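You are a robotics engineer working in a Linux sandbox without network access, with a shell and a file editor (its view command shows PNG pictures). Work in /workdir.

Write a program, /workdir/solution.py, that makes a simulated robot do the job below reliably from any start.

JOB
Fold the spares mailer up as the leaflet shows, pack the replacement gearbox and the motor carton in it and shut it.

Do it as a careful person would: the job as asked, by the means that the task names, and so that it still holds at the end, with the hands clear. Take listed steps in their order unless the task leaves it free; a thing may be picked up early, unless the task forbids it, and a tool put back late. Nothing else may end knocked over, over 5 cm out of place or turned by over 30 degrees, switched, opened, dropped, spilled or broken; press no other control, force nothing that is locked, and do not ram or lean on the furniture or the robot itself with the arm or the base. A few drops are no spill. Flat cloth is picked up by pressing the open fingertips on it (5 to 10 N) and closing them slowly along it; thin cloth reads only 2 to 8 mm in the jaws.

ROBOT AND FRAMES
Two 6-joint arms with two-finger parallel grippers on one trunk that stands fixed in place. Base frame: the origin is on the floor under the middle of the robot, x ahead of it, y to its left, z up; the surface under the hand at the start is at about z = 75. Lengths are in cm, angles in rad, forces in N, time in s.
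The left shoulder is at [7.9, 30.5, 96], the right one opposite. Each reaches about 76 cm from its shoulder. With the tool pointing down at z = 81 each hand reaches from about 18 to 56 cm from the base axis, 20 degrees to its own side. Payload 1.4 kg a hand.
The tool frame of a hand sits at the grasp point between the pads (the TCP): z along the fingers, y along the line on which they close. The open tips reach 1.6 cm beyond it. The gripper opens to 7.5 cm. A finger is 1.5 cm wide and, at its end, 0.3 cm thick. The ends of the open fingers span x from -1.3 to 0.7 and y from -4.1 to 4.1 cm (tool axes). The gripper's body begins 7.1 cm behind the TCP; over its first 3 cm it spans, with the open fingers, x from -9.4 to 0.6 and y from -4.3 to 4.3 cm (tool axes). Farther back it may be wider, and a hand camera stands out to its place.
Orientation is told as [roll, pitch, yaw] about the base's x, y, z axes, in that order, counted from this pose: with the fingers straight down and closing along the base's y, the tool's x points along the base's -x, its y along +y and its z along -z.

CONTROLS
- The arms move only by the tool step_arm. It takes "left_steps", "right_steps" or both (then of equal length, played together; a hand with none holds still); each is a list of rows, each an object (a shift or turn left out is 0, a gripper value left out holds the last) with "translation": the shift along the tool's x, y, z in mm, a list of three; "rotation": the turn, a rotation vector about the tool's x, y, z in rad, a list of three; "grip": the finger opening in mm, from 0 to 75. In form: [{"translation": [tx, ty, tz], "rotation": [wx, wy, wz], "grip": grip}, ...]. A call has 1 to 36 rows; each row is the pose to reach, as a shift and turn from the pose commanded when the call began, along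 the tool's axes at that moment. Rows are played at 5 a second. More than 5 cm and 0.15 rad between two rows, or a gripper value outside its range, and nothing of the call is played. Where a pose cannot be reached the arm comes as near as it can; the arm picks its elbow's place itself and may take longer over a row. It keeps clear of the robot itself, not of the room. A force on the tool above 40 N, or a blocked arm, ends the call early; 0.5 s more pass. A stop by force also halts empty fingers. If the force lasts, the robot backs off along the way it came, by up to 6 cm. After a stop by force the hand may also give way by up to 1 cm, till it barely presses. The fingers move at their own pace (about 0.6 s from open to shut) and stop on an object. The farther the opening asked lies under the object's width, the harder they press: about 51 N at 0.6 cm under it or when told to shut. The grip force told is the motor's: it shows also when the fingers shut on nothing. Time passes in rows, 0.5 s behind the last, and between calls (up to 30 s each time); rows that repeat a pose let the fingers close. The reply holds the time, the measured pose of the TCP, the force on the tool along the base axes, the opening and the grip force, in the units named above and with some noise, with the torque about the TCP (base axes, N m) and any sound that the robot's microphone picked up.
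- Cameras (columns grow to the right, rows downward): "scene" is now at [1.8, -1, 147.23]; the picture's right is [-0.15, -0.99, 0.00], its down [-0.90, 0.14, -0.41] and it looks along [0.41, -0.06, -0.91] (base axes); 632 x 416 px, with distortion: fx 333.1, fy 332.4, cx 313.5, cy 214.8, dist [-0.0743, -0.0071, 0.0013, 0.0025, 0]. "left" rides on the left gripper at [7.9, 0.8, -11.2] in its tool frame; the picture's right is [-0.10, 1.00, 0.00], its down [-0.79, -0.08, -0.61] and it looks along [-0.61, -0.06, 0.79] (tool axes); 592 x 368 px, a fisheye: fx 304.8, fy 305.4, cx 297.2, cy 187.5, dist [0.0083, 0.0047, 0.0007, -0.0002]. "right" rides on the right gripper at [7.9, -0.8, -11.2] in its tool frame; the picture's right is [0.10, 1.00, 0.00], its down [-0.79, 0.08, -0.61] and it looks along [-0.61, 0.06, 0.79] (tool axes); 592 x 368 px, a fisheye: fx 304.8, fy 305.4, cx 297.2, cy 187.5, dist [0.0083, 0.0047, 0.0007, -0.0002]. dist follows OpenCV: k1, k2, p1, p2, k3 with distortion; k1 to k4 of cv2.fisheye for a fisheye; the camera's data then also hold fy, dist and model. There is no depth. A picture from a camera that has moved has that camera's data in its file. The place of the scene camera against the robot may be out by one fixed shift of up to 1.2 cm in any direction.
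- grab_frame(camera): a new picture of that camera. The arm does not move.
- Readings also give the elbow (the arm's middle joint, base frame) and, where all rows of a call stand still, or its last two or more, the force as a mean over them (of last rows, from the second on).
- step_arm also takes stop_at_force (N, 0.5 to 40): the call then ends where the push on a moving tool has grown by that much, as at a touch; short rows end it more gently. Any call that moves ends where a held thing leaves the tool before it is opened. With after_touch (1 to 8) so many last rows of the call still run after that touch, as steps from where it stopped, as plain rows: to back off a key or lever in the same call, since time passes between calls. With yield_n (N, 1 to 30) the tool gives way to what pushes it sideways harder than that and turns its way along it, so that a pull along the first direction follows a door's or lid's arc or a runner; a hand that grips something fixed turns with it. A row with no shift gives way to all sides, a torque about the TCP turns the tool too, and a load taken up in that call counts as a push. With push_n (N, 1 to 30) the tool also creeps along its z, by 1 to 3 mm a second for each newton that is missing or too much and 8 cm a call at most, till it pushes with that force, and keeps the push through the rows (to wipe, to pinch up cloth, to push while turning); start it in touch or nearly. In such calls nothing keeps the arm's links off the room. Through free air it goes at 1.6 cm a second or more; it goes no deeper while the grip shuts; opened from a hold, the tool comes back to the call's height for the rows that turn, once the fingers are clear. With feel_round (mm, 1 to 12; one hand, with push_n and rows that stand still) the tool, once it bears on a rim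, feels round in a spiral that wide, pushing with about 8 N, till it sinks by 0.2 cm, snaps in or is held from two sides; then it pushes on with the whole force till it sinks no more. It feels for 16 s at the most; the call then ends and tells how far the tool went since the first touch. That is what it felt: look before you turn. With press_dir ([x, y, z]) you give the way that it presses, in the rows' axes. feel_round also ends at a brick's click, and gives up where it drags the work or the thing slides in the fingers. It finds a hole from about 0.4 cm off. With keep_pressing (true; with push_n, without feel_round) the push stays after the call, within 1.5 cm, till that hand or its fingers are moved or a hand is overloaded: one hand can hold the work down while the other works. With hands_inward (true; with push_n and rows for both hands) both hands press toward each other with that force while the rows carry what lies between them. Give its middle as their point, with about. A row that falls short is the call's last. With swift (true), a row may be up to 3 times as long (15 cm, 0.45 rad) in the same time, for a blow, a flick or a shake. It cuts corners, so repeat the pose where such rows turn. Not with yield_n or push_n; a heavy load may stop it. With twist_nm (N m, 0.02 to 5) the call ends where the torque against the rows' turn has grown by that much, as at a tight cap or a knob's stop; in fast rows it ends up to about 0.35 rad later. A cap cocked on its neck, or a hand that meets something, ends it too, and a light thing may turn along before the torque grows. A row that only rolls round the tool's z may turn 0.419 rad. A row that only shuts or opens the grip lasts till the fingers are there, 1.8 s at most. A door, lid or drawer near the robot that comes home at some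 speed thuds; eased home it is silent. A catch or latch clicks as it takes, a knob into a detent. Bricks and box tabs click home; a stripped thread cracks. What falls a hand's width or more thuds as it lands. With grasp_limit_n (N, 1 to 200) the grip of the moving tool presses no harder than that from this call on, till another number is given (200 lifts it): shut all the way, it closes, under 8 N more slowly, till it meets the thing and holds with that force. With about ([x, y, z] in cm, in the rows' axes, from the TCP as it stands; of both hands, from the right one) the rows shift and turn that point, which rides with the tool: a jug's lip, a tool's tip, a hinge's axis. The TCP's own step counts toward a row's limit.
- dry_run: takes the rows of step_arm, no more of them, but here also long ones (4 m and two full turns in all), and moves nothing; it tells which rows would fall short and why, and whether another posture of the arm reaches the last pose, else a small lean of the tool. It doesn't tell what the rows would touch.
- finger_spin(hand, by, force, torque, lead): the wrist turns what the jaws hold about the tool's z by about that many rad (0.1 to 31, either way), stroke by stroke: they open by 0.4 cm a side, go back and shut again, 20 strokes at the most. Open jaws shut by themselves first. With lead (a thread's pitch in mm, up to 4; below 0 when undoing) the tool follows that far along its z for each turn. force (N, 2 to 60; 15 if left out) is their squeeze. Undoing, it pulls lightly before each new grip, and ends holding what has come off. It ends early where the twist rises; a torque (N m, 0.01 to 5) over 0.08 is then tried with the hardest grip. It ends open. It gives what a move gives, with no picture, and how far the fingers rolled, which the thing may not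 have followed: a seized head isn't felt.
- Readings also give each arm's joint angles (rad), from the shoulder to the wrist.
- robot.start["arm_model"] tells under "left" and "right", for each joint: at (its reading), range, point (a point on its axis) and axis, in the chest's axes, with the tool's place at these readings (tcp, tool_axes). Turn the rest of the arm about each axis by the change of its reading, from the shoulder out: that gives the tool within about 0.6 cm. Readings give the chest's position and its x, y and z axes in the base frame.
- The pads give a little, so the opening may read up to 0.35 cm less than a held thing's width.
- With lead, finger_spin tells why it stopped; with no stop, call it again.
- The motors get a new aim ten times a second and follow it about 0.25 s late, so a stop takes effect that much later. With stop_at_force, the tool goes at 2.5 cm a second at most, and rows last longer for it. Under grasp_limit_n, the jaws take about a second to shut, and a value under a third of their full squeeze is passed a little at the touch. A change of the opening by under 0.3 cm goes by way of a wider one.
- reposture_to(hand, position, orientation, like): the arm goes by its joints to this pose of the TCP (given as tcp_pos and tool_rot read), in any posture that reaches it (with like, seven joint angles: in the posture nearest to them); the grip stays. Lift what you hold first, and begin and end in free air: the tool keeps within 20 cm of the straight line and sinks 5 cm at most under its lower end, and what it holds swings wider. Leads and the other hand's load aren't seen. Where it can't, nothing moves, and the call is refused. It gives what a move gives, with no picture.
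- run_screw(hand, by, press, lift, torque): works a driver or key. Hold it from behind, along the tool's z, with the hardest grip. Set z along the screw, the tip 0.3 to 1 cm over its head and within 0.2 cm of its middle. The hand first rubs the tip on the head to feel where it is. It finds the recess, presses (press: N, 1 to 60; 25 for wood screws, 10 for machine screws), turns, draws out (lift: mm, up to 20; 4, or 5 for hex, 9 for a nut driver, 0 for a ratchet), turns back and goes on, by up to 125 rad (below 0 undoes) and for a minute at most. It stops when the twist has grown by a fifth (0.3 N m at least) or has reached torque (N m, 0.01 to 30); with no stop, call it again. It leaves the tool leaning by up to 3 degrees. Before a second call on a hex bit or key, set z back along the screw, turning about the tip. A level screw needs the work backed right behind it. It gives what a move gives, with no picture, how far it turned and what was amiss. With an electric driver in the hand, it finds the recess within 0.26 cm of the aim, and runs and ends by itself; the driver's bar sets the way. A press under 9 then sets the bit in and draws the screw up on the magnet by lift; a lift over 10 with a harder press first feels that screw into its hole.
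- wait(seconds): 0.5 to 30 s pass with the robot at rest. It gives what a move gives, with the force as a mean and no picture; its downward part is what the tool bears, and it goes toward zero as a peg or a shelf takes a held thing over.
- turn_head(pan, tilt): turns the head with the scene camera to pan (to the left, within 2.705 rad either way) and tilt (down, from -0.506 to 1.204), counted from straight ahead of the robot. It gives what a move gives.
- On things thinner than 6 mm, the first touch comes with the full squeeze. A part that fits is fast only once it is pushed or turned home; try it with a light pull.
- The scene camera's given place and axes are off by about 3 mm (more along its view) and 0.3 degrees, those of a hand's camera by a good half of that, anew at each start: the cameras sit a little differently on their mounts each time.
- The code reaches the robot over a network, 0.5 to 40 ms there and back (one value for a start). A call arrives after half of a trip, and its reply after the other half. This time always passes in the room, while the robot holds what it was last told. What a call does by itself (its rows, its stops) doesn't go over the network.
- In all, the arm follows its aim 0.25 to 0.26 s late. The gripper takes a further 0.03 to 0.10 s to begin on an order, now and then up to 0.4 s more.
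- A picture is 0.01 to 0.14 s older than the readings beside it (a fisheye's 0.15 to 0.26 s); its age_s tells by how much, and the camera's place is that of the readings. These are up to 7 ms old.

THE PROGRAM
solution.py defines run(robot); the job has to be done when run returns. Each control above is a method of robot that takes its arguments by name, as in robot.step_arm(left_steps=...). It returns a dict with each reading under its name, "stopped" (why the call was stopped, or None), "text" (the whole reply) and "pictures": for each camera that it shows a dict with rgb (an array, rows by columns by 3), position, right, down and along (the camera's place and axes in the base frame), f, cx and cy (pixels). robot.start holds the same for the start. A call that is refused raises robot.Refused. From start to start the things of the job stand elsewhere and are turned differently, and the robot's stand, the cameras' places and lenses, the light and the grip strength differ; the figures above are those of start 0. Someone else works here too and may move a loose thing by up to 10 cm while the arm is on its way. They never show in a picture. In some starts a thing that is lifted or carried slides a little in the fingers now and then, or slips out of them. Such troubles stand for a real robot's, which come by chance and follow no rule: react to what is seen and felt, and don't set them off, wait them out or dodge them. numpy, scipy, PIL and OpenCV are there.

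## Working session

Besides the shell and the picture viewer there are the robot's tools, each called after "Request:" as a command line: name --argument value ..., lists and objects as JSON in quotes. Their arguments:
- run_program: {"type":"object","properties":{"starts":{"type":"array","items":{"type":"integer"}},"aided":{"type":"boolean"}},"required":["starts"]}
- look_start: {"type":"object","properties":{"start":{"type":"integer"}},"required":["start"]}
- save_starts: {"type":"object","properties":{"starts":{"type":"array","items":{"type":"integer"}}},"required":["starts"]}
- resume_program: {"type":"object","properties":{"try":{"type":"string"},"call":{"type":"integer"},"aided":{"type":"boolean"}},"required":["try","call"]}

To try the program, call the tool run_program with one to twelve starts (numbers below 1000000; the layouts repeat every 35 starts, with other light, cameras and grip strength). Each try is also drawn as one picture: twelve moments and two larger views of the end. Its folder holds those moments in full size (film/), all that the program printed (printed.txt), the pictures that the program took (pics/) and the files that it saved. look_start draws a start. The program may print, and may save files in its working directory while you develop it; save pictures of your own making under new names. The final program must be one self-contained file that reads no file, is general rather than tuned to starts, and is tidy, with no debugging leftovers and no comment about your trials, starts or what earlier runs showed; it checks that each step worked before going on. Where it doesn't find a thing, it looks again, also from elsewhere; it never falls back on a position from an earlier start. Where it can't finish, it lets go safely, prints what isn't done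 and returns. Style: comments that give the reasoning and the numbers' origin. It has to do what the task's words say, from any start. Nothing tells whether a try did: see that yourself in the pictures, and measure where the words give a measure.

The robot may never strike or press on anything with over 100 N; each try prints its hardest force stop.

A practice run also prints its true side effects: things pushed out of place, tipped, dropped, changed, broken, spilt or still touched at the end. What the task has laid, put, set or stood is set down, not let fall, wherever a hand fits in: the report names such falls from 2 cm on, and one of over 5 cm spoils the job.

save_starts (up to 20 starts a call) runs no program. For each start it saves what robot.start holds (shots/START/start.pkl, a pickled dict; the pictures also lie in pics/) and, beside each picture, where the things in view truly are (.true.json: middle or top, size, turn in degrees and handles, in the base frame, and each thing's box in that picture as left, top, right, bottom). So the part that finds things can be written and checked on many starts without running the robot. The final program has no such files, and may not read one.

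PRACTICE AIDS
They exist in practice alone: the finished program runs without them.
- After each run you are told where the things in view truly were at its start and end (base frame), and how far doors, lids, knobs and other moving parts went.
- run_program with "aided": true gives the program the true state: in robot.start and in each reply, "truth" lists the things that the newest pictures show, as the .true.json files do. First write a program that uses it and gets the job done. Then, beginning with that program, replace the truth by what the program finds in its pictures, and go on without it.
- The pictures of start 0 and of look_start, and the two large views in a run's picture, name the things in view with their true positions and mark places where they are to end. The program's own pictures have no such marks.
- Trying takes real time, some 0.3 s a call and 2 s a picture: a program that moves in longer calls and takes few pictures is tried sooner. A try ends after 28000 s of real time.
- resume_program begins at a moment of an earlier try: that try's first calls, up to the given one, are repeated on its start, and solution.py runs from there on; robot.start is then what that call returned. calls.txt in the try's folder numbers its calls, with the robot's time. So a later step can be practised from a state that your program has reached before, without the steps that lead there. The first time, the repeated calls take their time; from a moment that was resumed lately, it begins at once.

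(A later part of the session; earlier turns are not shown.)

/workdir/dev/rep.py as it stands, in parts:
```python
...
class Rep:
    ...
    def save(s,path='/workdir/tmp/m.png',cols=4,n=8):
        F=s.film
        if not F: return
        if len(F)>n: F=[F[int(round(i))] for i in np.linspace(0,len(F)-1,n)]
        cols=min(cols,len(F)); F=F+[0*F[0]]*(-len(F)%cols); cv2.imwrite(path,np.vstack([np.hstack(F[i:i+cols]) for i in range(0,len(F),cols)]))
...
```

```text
truly, parts that move: spares mailer left front ear turns from 90 (shut) to 0 (open) degrees: -0 at the start, -12.6 to 157.6 on the way, 89.4 at the end; spares mailer left wall top turns from 90 (shut) to 0 (open) degrees: -0 at the start, -0 to 91.6 on the way, 80.9 at the end; spares mailer left inner wall turns from 90 (shut) to 0 (open) degrees: -0 at the start, -0 to 109.9 on the way, 98.3 at the end; spares mailer left outer wall turns from 90 (shut) to 0 (open) degrees: -0 at the start, -0 to 90.6 on the way, 89.6 at the end; spares mailer front wall turns from 90 (shut) to 0 (open) degrees: 0 at the start, 0 to 142.5 on the way, 89.1 at the end; spares mailer left lid wing turns from 90 (shut) to 0 (open) degrees: 0 at the start, 0 to 166.8 on the way, 98.3 at the end; spares mailer left back ear turns from 90 (shut) to 0 (open) degrees: 0 at the start, -10.9 to 155.8 on the way, 89.4 at the end; spares mailer tuck flap turns from 90 (shut) to 0 (open) degrees: -0 at the start, -1.1 to 116.2 on the way, 87.9 at the end
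The mailer is folded, packed and shut.

start 255: the program ran to its end; ended at 633 s after 348 calls; force stops 0; side effects: none; picture: runs/077_start255/film.png
truly, at the start (base frame, cm): spares mailer middle [47.6, 2.3, 75.1], turned -95.0 degrees; replacement gearbox middle [57.2, 41.5, 76.0], turned -157.0 degrees; spares mailer inside top [48.0, 2.3, 75.3], turned -95.0 degrees; motor carton middle [62.4, -22.6, 76.0], turned 107.0 degrees; spares mailer left front ear middle [41.2, 13.5, 75.1], turned to -0.0 degrees (shut 90.0, open 0.0); spares mailer front wall middle [40.0, 3.0, 75.1], turned to 0.0 degrees (shut 90.0, open 0.0); spares mailer left outer wall middle [48.7, 14.1, 75.1], turned to -0.0 degrees (shut 90.0, open 0.0); spares mailer left wall top middle [49.0, 17.4, 75.1], turned to -0.0 degrees (shut 90.0, open 0.0); spares mailer left inner wall middle [49.3, 20.5, 75.1], turned to -0.0 degrees (shut 90.0, open 0.0); spares mailer right front ear middle [39.2, -7.4, 75.1], turned to -0.0 degrees (shut 90.0, open 0.0); spares mailer left back ear middle [56.0, 12.1, 75.1], turned to 0.0 degrees (shut 90.0, open 0.0); spares mailer back wall middle [55.2, 1.6, 75.1], turned to -0.0 degrees (shut 90.0, open 0.0); spares mailer right outer wall middle [46.5, -9.4, 75.1], turned to -0.0 degrees (shut 90.0, open 0.0); spares mailer right inner wall middle [45.9, -15.9, 75.1], turned to -0.0 degrees (shut 90.0, open 0.0); spares mailer right wall top middle [46.2, -12.7, 75.1], turned to -0.0 degrees (shut 90.0, open 0.0); spares mailer right back ear middle [54.0, -8.8, 75.1], turned to 0.0 degrees (shut 90.0, open 0.0)
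truly, at the end (base frame, cm): replacement gearbox middle [45.3, -3.7, 76.3], turned -3.0 degrees; spares mailer inside top [45.1, -0.9, 75.3], turned 177.0 degrees; spares mailer right wall top middle [36.6, -0.1, 81.1], turned to 79.9 degrees (shut 90.0, open 0.0); spares mailer front wall middle [45.3, 4.0, 78.1], turned to 91.3 degrees (shut 90.0, open 0.0); spares mailer right back ear middle [36.5, -2.8, 78.0], turned to 89.4 degrees (shut 90.0, open 0.0); spares mailer right outer wall middle [36.2, -0.1, 78.1], turned to 89.6 degrees (shut 90.0, open 0.0); spares mailer back wall middle [44.9, -5.2, 78.1], turned to 89.3 degrees (shut 90.0, open 0.0); spares mailer right lid wing middle [37.5, -0.5, 78.7], turned to 93.8 degrees (shut 90.0, open 0.0)
truly, parts that move: spares mailer left front ear turns from 90 (shut) to 0 (open) degrees: -0 at the start, -15.1 to 143.2 on the way, 89.4 at the end; spares mailer front wall turns from 90 (shut) to 0 (open) degrees: 0 at the start, 0 to 143.7 on the way, 91.3 at the end; spares mailer left outer wall turns from 90 (shut) to 0 (open) degrees: -0 at the start, -0 to 90.4 on the way, 89.6 at the end; spares mailer left wall top turns from 90 (shut) to 0 (open) degrees: -0 at the start, -0.1 to 94.8 on the way, 79.8 at the end; spares mailer left inner wall turns from 90 (shut) to 0 (open) degrees: -0 at the start, -0 to 109.9 on the way, 99.4 at the end; spares mailer right front ear turns from 90 (shut) to 0 (open) degrees: -0 at the start, -15.1 to 148.3 on the way, 89.4 at the end; spares mailer left back ear turns from 90 (shut) to 0 (open) degrees: 0 at the start, -14.9 to 141.3 on the way, 89.5 at the end; spares mailer back wall turns from 90 (shut) to 0 (open) degrees: -0 at the start, -0.1 to 143.3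 on the way, 89.3 at the end
The mailer is folded, packed and shut.

start 256: the program ran to its end; ended at 601 s after 332 calls; force stops 0; side effects: none; picture: runs/077_start256/film.png
truly, at the start (base frame, cm): spares mailer middle [47.4, -5.8, 75.1], turned -139.0 degrees; replacement gearbox middle [49.4, 38.7, 76.0], turned 166.0 degrees; spares mailer inside top [47.6, -6.1, 75.3], turned -139.0 degrees; motor carton middle [61.3, -41.2, 76.0], turned 12.0 degrees; spares mailer front wall middle [42.5, 0.0, 75.1], turned to 0.0 degrees (shut 90.0, open 0.0); spares mailer right front ear middle [34.6, -7.0, 75.1], turned to -0.0 degrees (shut 90.0, open 0.0); spares mailer left front ear middle [50.5, 6.7, 75.1], turned to -0.0 degrees (shut 90.0, open 0.0); spares mailer right outer wall middle [38.4, -13.4, 75.1], turned to -0.0 degrees (shut 90.0, open 0.0); spares mailer left outer wall middle [56.3, 1.9, 75.1], turned to -0.0 degrees (shut 90.0, open 0.0); spares mailer right wall top middle [35.9, -15.6, 75.1], turned to -0.0 degrees (shut 90.0, open 0.0); spares mailer left wall top middle [58.8, 4.1, 75.1], turned to -0.0 degrees (shut 90.0, open 0.0); spares mailer right inner wall middle [33.5, -17.7, 75.1], turned to -0.0 degrees (shut 90.0, open 0.0); spares mailer left inner wall middle [61.3, 6.1, 75.1], turned to -0.0 degrees (shut 90.0, open 0.0); spares mailer back wall middle [52.3, -11.5, 75.1], turned to -0.0 degrees (shut 90.0, open 0.0); spares mailer right back ear middle [44.3, -18.3, 75.1], turned to 0.0 degrees (shut 90.0, open 0.0); spares mailer left back ear middle [60.2, -4.6, 75.1], turned to 0.0 degrees (shut 90.0, open 0.0)
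truly, at the end (base frame, cm): spares mailer middle [45.5, -0.1, 75.1], turned -176.0 degrees; replacement gearbox middle [46.6, -3.2, 76.3], turned 4.0 degrees; spares mailer right back ear middle [37.2, -3.2, 77.9], turned to 89.4 degrees (shut 90.0, open 0.0); spares mailer right wall top middle [37.0, -0.6, 81.1], turned to 79.5 degrees (shut 90.0, open 0.0); spares mailer right lid wing middle [38.1, -0.8, 78.7], turned to 96.4 degrees (shut 90.0, open 0.0); spares mailer right outer wall middle [36.7, -0.7, 78.1], turned to 89.6 degrees (shut 90.0, open 0.0); packing box middle [3.0, 63.0, 79.0], turned 3.0 degrees; spares mailer back wall middle [45.8, -4.7, 78.1], turned to 91.1 degrees (shut 90.0, open 0.0); spares mailer right inner wall middle [37.4, -0.6, 78.3], turned to 99.7 degrees (shut 90.0, open 0.0); spares mailer right front ear middle [36.9, 2.0, 78.0], turned to 89.4 degrees (shut 90.0, open 0.0); packing box lid middle [2.5, 72.0, 89.0], turned to 105.0 degrees (shut 0.0, open 120.0); spares mailer front wall middle [45.2, 4.6, 78.1], turned to 89.4 degrees (shut 90.0, open 0.0)
truly, parts that move: spares mailer front wall turns from 90 (shut) to 0 (open) degrees: 0 at the start, 0 to 145.2 on the way, 89.4 at the end; spares mailer right front ear turns from 90 (shut) to 0 (open) degrees: -0 at the start, -19.5 to 153.4 on the way, 89.4 at the end; spares mailer left front ear turns from 90 (shut) to 0 (open) degrees: -0 at the start, -19.5 to 150.2 on the way, 89.4 at the end; spares mailer right outer wall turns from 90 (shut) to 0 (open) degrees: -0 at the start, -1 to 90.5 on the way, 89.6 at the end; spares mailer left outer wall turns from 90 (shut) to 0 (open) degrees: -0 at the start, -0 to 90.4 on the way, 89.6 at the end; spares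 mailer right wall top turns from 90 (shut) to 0 (open) degrees: -0 at the start, -0 to 93.9 on the way, 79.5 at the end; spares mailer left wall top turns from 90 (shut) to 0 (open) degrees: -0 at the start, -0 to 93.5 on the way, 81 at the end; spares mailer right inner wall turns from 90 (shut) to 0 (open) degrees: -0 at the start, -0 to 110.4 on the way, 99.7 at the end
The mailer is folded, packed and shut.

start 258: the program ran to its end; ended at 648 s after 402 calls; force stops 0; side effects: none; picture: runs/077_start258/film.png
truly, at the start (base frame, cm): spares mailer middle [35.3, -8.1, 75.1], turned 166.0 degrees; replacement gearbox middle [32.3, 19.0, 76.0], turned 24.0 degrees; spares mailer inside top [35.2, -8.5, 75.3], turned 166.0 degrees; motor carton middle [20.6, -37.5, 76.0], turned 146.0 degrees; spares mailer right front ear middle [26.9, 1.7, 75.1], turned to -0.0 degrees (shut 90.0, open 0.0); spares mailer front wall middle [37.1, -0.8, 75.1], turned to 0.0 degrees (shut 90.0, open 0.0); spares mailer right outer wall middle [23.8, -5.2, 75.1], turned to -0.0 degrees (shut 90.0, open 0.0); spares mailer lid middle [31.6, -22.7, 75.1], turned to -0.0 degrees (shut 90.0, open 0.0); spares mailer right wall top middle [20.7, -4.4, 75.1], turned to -0.0 degrees (shut 90.0, open 0.0); spares mailer tuck flap middle [29.8, -29.6, 75.1], turned to -0.0 degrees (shut 90.0, open 0.0); spares mailer right inner wall middle [17.6, -3.6, 75.1], turned to -0.0 degrees (shut 90.0, open 0.0); spares mailer back wall middle [33.4, -15.5, 75.1], turned to -0.0 degrees (shut 90.0, open 0.0); spares mailer left lid wing middle [41.1, -25.1, 75.1], turned to 0.0 degrees (shut 90.0, open 0.0); spares mailer right lid wing middle [22.0, -20.2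, 75.1], turned to 0.0 degrees (shut 90.0, open 0.0); spares mailer left back ear middle [43.6, -17.9, 75.1], turned to 0.0 degrees (shut 90.0, open 0.0); spares mailer right back ear middle [23.3, -12.7, 75.1], turned to 0.0 degrees (shut 90.0, open 0.0)
truly, at the end (base frame, cm): spares mailer middle [40.7, 1.8, 75.1], turned -174.0 degrees; replacement gearbox middle [40.8, -1.3, 76.3], turned -173.0 degrees; spares mailer inside top [40.7, 1.4, 75.3], turned -174.0 degrees; spares mailer front wall middle [40.2, 6.5, 78.1], turned to 89.1 degrees (shut 90.0, open 0.0); spares mailer tuck flap middle [40.2, 6.2, 78.0], turned to 87.9 degrees (shut 90.0, open 0.0); spares mailer right wall top middle [32.2, 1.0, 81.1], turned to 81.7 degrees (shut 90.0, open 0.0); spares mailer lid middle [40.7, 1.8, 80.8], turned to 91.7 degrees (shut 90.0, open 0.0); spares mailer right lid wing middle [33.3, 0.9, 78.7], turned to 98.1 degrees (shut 90.0, open 0.0); spares mailer right inner wall middle [32.6, 1.0, 78.3], turned to 97.5 degrees (shut 90.0, open 0.0); spares mailer right outer wall middle [31.9, 0.9, 78.1], turned to 89.6 degrees (shut 90.0, open 0.0); spares mailer right back ear middle [32.4, -1.6, 77.9], turned to 89.4 degrees (shut 90.0, open 0.0); spares mailer back wall middle [41.1, -2.8, 78.1], turned to 91.3 degrees (shut 90.0, open 0.0); spares mailer left front ear middle [48.9, 5.3, 78.0], turned to 89.4 degrees (shut 90.0, open 0.0); spares mailer left wall top middle [49.1, 2.6, 81.1], turned to 79.5 degrees (shut 90.0, open 0.0)
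truly, parts that move: spares mailer right front ear turns from 90 (shut) to 0 (open) degrees: -0 at the start, -23.7 to 151.9 on the way, 89.4 at the end; spares mailer front wall turns from 90 (shut) to 0 (open) degrees: 0 at the start, 0 to 146.7 on the way, 89.1 at the end; spares mailer right outer wall turns from 90 (shut) to 0 (open) degrees: -0 at the start, -0 to 90.5 on the way, 89.6 at the end; spares mailer lid turns from 90 (shut) to 0 (open) degrees: -0 at the start, -12.1 to 91.7 on the way, 91.7 at the end; spares mailer right wall top turns from 90 (shut) to 0 (open) degrees: -0 at the start, -0 to 94.5 on the way, 81.7 at the end; spares mailer tuck flap turns from 90 (shut) to 0 (open) degrees: -0 at the start, -0.6 to 116.2 on the way, 87.9 at the end; spares mailer right inner wall turns from 90 (shut) to 0 (open) degrees: -0 at the start, -0 to 106 on the way, 97.5 at the end; spares mailer back wall turns from 90 (shut) to 0 (open) degrees: -0 at the start, -0 to 141.5 on the way, 91.3 at the end
The mailer is folded, packed and shut.

start 259: the program ran to its end; ended at 625 s after 351 calls; force stops 0; side effects: none; picture: runs/077_start259/film.png
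truly, at the start (base frame, cm): spares mailer middle [47.4, 10.4, 75.1], turned 55.0 degrees; replacement gearbox middle [54.7, 32.2, 76.0], turned 27.0 degrees; spares mailer inside top [47.1, 10.6, 75.3], turned 55.0 degrees; motor carton middle [53.1, -19.2, 76.0], turned -107.0 degrees; spares mailer tuck flap middle [29.3, 23.0, 75.1], turned to -0.0 degrees (shut 90.0, open 0.0); spares mailer right lid wing middle [40.7, 27.0, 75.1], turned to 0.0 degrees (shut 90.0, open 0.0); packing box middle [-2.0, 68.0, 79.0], turned 3.0 degrees; packing box lid middle [-2.5, 77.0, 89.0], turned to 105.0 degrees (shut 0.0, open 120.0); spares mailer lid middle [35.1, 19.0, 75.1], turned to -0.0 degrees (shut 90.0, open 0.0); spares mailer right back ear middle [47.3, 23.3, 75.1], turned to 0.0 degrees (shut 90.0, open 0.0); clipboard middle [50.5, 76.0, 75.9], turned -84.0 degrees; spares mailer left inner wall middle [37.0, -4.6, 75.1], turned to -0.0 degrees (shut 90.0, open 0.0); spares mailer left lid wing middle [29.5, 10.9, 75.1], turned to 0.0 degrees (shut 90.0, open 0.0); spares mailer back wall middle [41.2, 14.8, 75.1], turned to -0.0 degrees (shut 90.0, open 0.0)
truly, at the end (base frame, cm): spares mailer middle [40.8, -0.3, 75.1], turned -178.0 degrees; replacement gearbox middle [41.3, -3.4, 76.3], turned -177.0 degrees; spares mailer inside top [40.8, -0.7, 75.3], turned -178.0 degrees; spares mailer front wall middle [40.6, 4.3, 78.1], turned to 91.3 degrees (shut 90.0, open 0.0); spares mailer right wall top middle [32.3, -0.6, 81.1], turned to 79.7 degrees (shut 90.0, open 0.0); spares mailer back wall middle [40.9, -5.0, 78.1], turned to 89.3 degrees (shut 90.0, open 0.0); spares mailer right back ear middle [32.4, -3.3, 78.0], turned to 89.4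 degrees (shut 90.0, open 0.0); spares mailer lid middle [40.8, -0.5, 80.8], turned to 93.6 degrees (shut 90.0, open 0.0); spares mailer right outer wall middle [31.9, -0.6, 78.1], turned to 89.6 degrees (shut 90.0, open 0.0); spares mailer right lid wing middle [33.4, -1.0, 78.7], turned to 96.9 degrees (shut 90.0, open 0.0)
truly, parts that move: spares mailer tuck flap turns from 90 (shut) to 0 (open) degrees: -0 at the start, -0.3 to 116.3 on the way, 85.7 at the end; spares mailer right lid wing turns from 90 (shut) to 0 (open) degrees: 0 at the start, 0 to 163.2 on the way, 96.9 at the end; packing box lid turns from 0 (shut) to 120 (open) degrees: 105 at the start, 105 to 105 on the way, 105 at the end; spares mailer lid turns from 90 (shut) to 0 (open) degrees: -0 at the start, -11 to 98.5 on the way, 93.6 at the end; spares mailer right back ear turns from 90 (shut) to 0 (open) degrees: 0 at the start, -12.9 to 146.2 on the way, 89.4 at the end; spares mailer left inner wall turns from 90 (shut) to 0 (open) degrees: -0 at the start, -0 to 110.4 on the way, 98.7 at the end; spares mailer left lid wing turns from 90 (shut) to 0 (open) degrees: 0 at the start, 0 to 166.2 on the way, 98.1 at the end; spares mailer back wall turns from 90 (shut) to 0 (open) degrees: -0 at the start, -0 to 142.3 on the way, 89.3 at the end
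The mailer is folded, packed and shut.

start 281: the program ran to its end; ended at 617 s after 334 calls; force stops 0; side effects: none; picture: runs/077_start281/film.png
truly, at the start (base frame, cm): spares mailer middle [46.6, 8.8, 75.1], turned -93.0 degrees; replacement gearbox middle [57.3, 32.6, 76.0], turned 154.0 degrees; spares mailer inside top [47.0, 8.7, 75.3], turned -93.0 degrees; motor carton middle [53.3, -35.0, 76.0], turned 53.0 degrees; spares mailer left inner wall middle [47.6, 27.0, 75.1], turned to -0.0 degrees (shut 90.0, open 0.0); packing box middle [3.0, 73.0, 79.0], turned 3.0 degrees; spares mailer left front ear middle [39.8, 19.7, 75.1], turned to -0.0 degrees (shut 90.0, open 0.0); spares mailer left wall top middle [47.4, 23.8, 75.1], turned to -0.0 degrees (shut 90.0, open 0.0); packing box lid middle [2.5, 82.0, 89.0], turned to 105.0 degrees (shut 0.0, open 120.0); spares mailer left outer wall middle [47.3, 20.5, 75.1], turned to -0.0 degrees (shut 90.0, open 0.0); spares mailer right inner wall middle [45.6, -9.5, 75.1], turned to -0.0 degrees (shut 90.0, open 0.0)
truly, at the end (base frame, cm): spares mailer middle [45.6, 0.2, 75.1], turned 180.0 degrees; replacement gearbox middle [46.1, -2.9, 76.3], turned 0.0 degrees; spares mailer right back ear middle [37.1, -2.3, 77.9], turned to 89.4 degrees (shut 90.0, open 0.0); spares mailer right wall top middle [37.1, 0.2, 81.1], turned to 81.6 degrees (shut 90.0, open 0.0); spares mailer right front ear middle [37.1, 2.9, 78.0], turned to 89.4 degrees (shut 90.0, open 0.0); spares mailer back wall middle [45.6, -4.4, 78.1], turned to 91.3 degrees (shut 90.0, open 0.0); spares mailer right lid wing middle [38.1, 0.1, 78.7], turned to 94.7 degrees (shut 90.0, open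 0.0); spares mailer front wall middle [45.6, 4.9, 78.1], turned to 89.1 degrees (shut 90.0, open 0.0); spares mailer right outer wall middle [36.7, 0.2, 78.1], turned to 89.6 degrees (shut 90.0, open 0.0); spares mailer right inner wall middle [37.4, 0.2, 78.3], turned to 97.6 degrees (shut 90.0, open 0.0); spares mailer tuck flap middle [45.6, 4.6, 78.0], turned to 87.9 degrees (shut 90.0, open 0.0)
truly, parts that move: spares mailer left inner wall turns from 90 (shut) to 0 (open) degrees: -0 at the start, -0 to 109.6 on the way, 99 at the end; spares mailer left front ear turns from 90 (shut) to 0 (open) degrees: -0 at the start, -16.4 to 143.7 on the way, 89.4 at the end; spares mailer left wall top turns from 90 (shut) to 0 (open) degrees: -0 at the start, -0 to 94.5 on the way, 80.2 at the end; packing box lid turns from 0 (shut) to 120 (open) degrees: 105 at the start, 105 to 105 on the way, 105 at the end; spares mailer left outer wall turns from 90 (shut) to 0 (open) degrees: -0 at the start, -0 to 90.4 on the way, 89.6 at the end; spares mailer right inner wall turns from 90 (shut) to 0 (open) degrees: -0 at the start, -0 to 109.8 on the way, 97.6 at the end; spares mailer front wall turns from 90 (shut) to 0 (open) degrees: 0 at the start, 0 to 143.9 on the way, 89.1 at the end; spares mailer left back ear turns from 90 (shut) to 0 (open) degrees: 0 at the start, -11.8 to 149.2 on the way, 89.4 at the end
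The mailer is folded, packed and shut.
```

```bash
cd /workdir && md5sum solution.py keep/final_077.py && ls runs | tail -20 && for s in 247 248 281; do ls runs/077_start$s/pics/*_scene.png | tail -8; done
```

```text
935d7fcd919b05c194556be4944a35b2  solution.py
935d7fcd919b05c194556be4944a35b2  keep/final_077.py
076_start239
076_start240
076_start241
076_start242
076_start243
076_start244
076_start245
076_start246
077_start247
077_start248
077_start249
077_start250
077_start251
077_start252
077_start253
077_start255
077_start256
077_start258
077_start259
077_start281
runs/077_start247/pics/347_scene.png
runs/077_start247/pics/351_scene.png
runs/077_start247/pics/361_scene.png
runs/077_start247/pics/363_scene.png
runs/077_start247/pics/368_scene.png
runs/077_start247/pics/373_scene.png
runs/077_start247/pics/392_scene.png
runs/077_start247/pics/393_scene.png
runs/077_start248/pics/356_scene.png
runs/077_start248/pics/365_scene.png
runs/077_start248/pics/367_scene.png
runs/077_start248/pics/372_scene.png
runs/077_start248/pics/377_scene.png
runs/077_start248/pics/396_scene.png
runs/077_start248/pics/401_scene.png
runs/077_start248/pics/402_scene.png
runs/077_start281/pics/316_scene.png
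runs/077_start281/pics/326_scene.png
runs/077_start281/pics/328_scene.png
runs/077_start281/pics/333_scene.png
runs/077_start281/pics/338_scene.png
runs/077_start281/pics/357_scene.png
runs/077_start281/pics/362_scene.png
runs/077_start281/pics/363_scene.png
```

```bash
cd /workdir && cat > /tmp/sheet077.py <<'E'
from glob import glob
from PIL import Image, ImageDraw
S=[247,248,249,250,251,252,253,255,256,258,259,281]
far={248,249,250,255,256,281}
W=300
sheet=Image.new('RGB',(W*6,W*4))
for i,s in enumerate(S):
    fs=sorted(glob(f'runs/077_start{s}/pics/*_scene.png'))
    k=-5 if s in far else -4
    for j,f in enumerate((fs[k],fs[-1])):
        im=Image.open(f).convert('RGB').crop((235,120,405,290)).resize((W,W),Image.LANCZOS)
        ImageDraw.Draw(im).text((4,4),f'{s} {f.split("/")[-1]}',fill=(255,0,0))
        sheet.paste(im,(((i%3)*2+j)*W,(i//3)*W))
sheet.save('/tmp/sheet077.png')
E
python3 /tmp/sheet077.py; tail -n 6 runs/077_start*/printed.txt | head -120
```

```text
==> runs/077_start247/printed.txt <==
The mailer is folded, packed and shut.

==> runs/077_start248/printed.txt <==
The mailer is folded, packed and shut.

==> runs/077_start249/printed.txt <==
The mailer is folded, packed and shut.

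==> runs/077_start250/printed.txt <==
The mailer is folded, packed and shut.

==> runs/077_start251/printed.txt <==
The mailer is folded, packed and shut.

==> runs/077_start252/printed.txt <==
The mailer is folded, packed and shut.

==> runs/077_start253/printed.txt <==
The mailer is folded, packed and shut.

==> runs/077_start255/printed.txt <==
The mailer is folded, packed and shut.

==> runs/077_start256/printed.txt <==
The mailer is folded, packed and shut.

==> runs/077_start258/printed.txt <==
The mailer is folded, packed and shut.

==> runs/077_start259/printed.txt <==
The mailer is folded, packed and shut.

==> runs/077_start281/printed.txt <==
The mailer is folded, packed and shut.
```

View /tmp/sheet077.png

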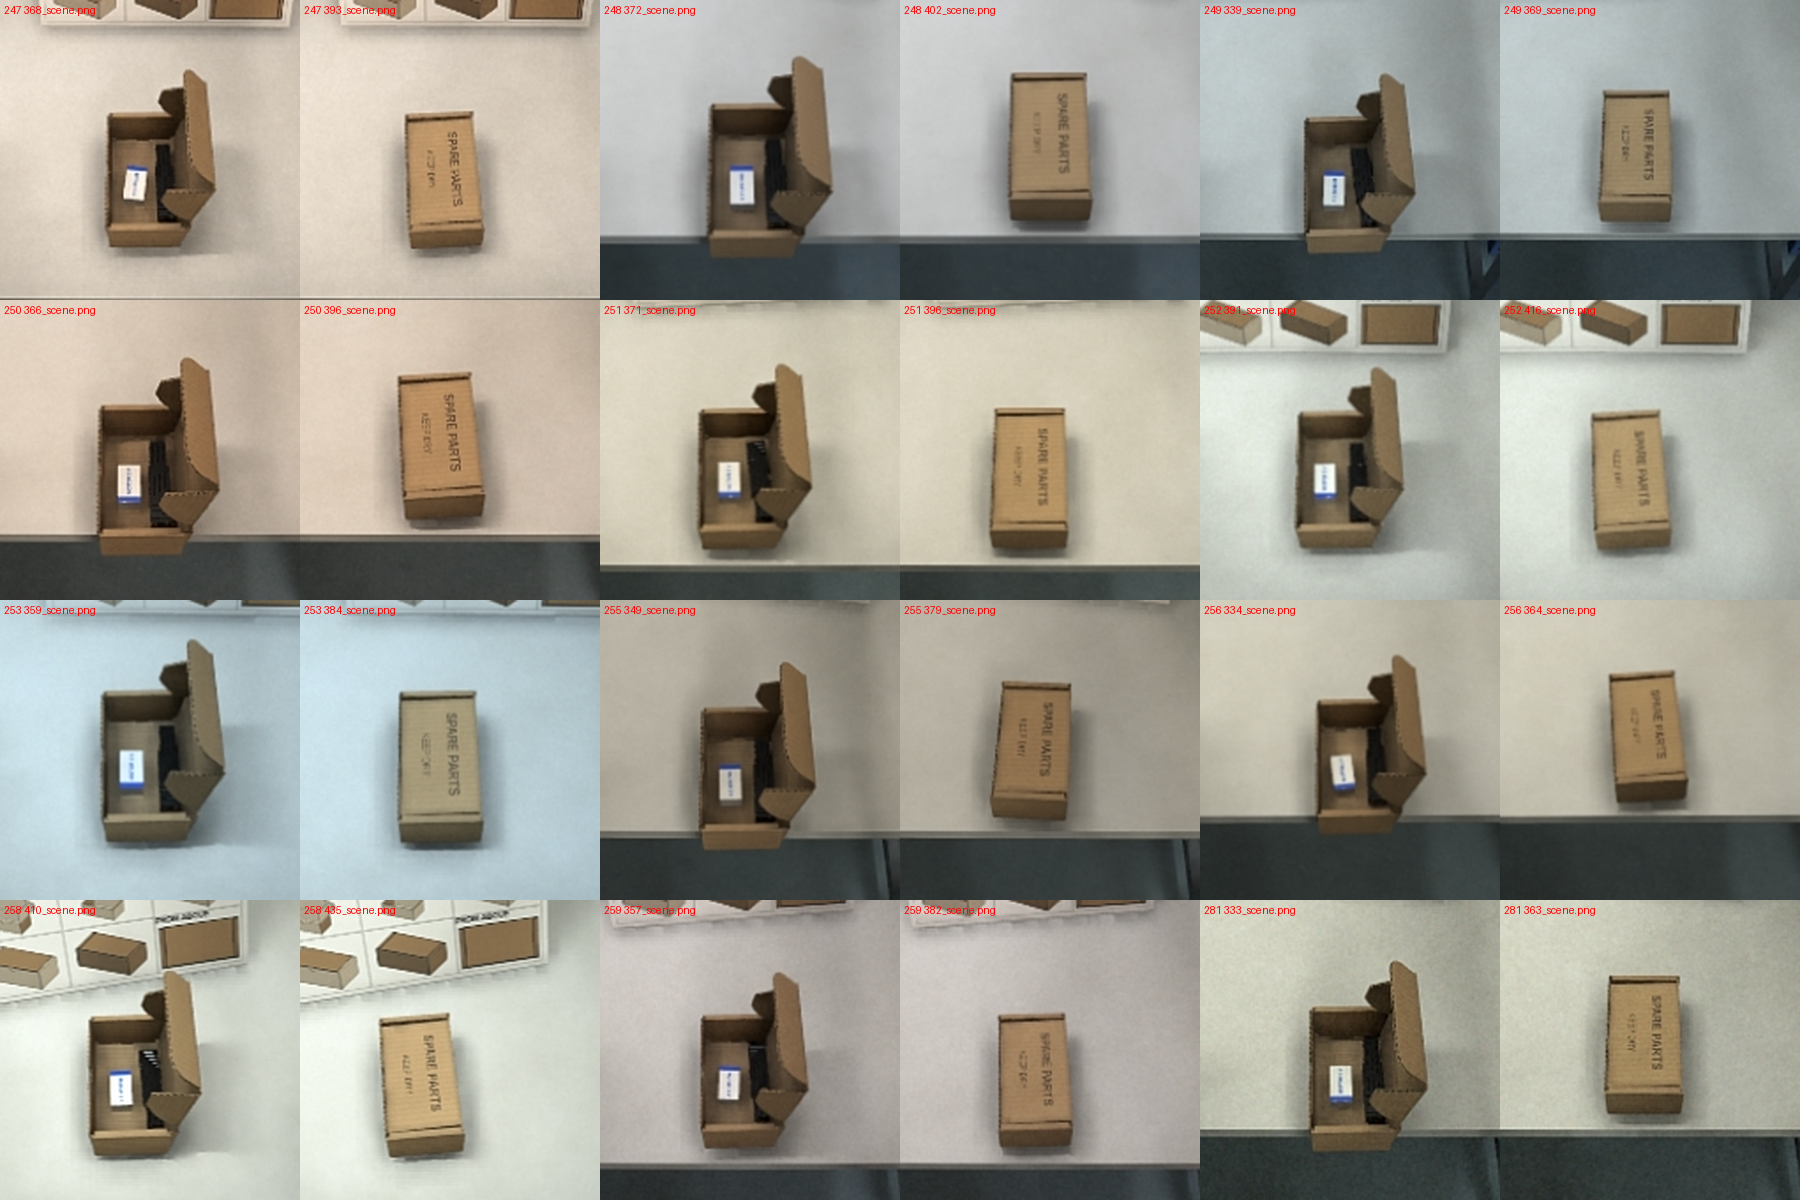

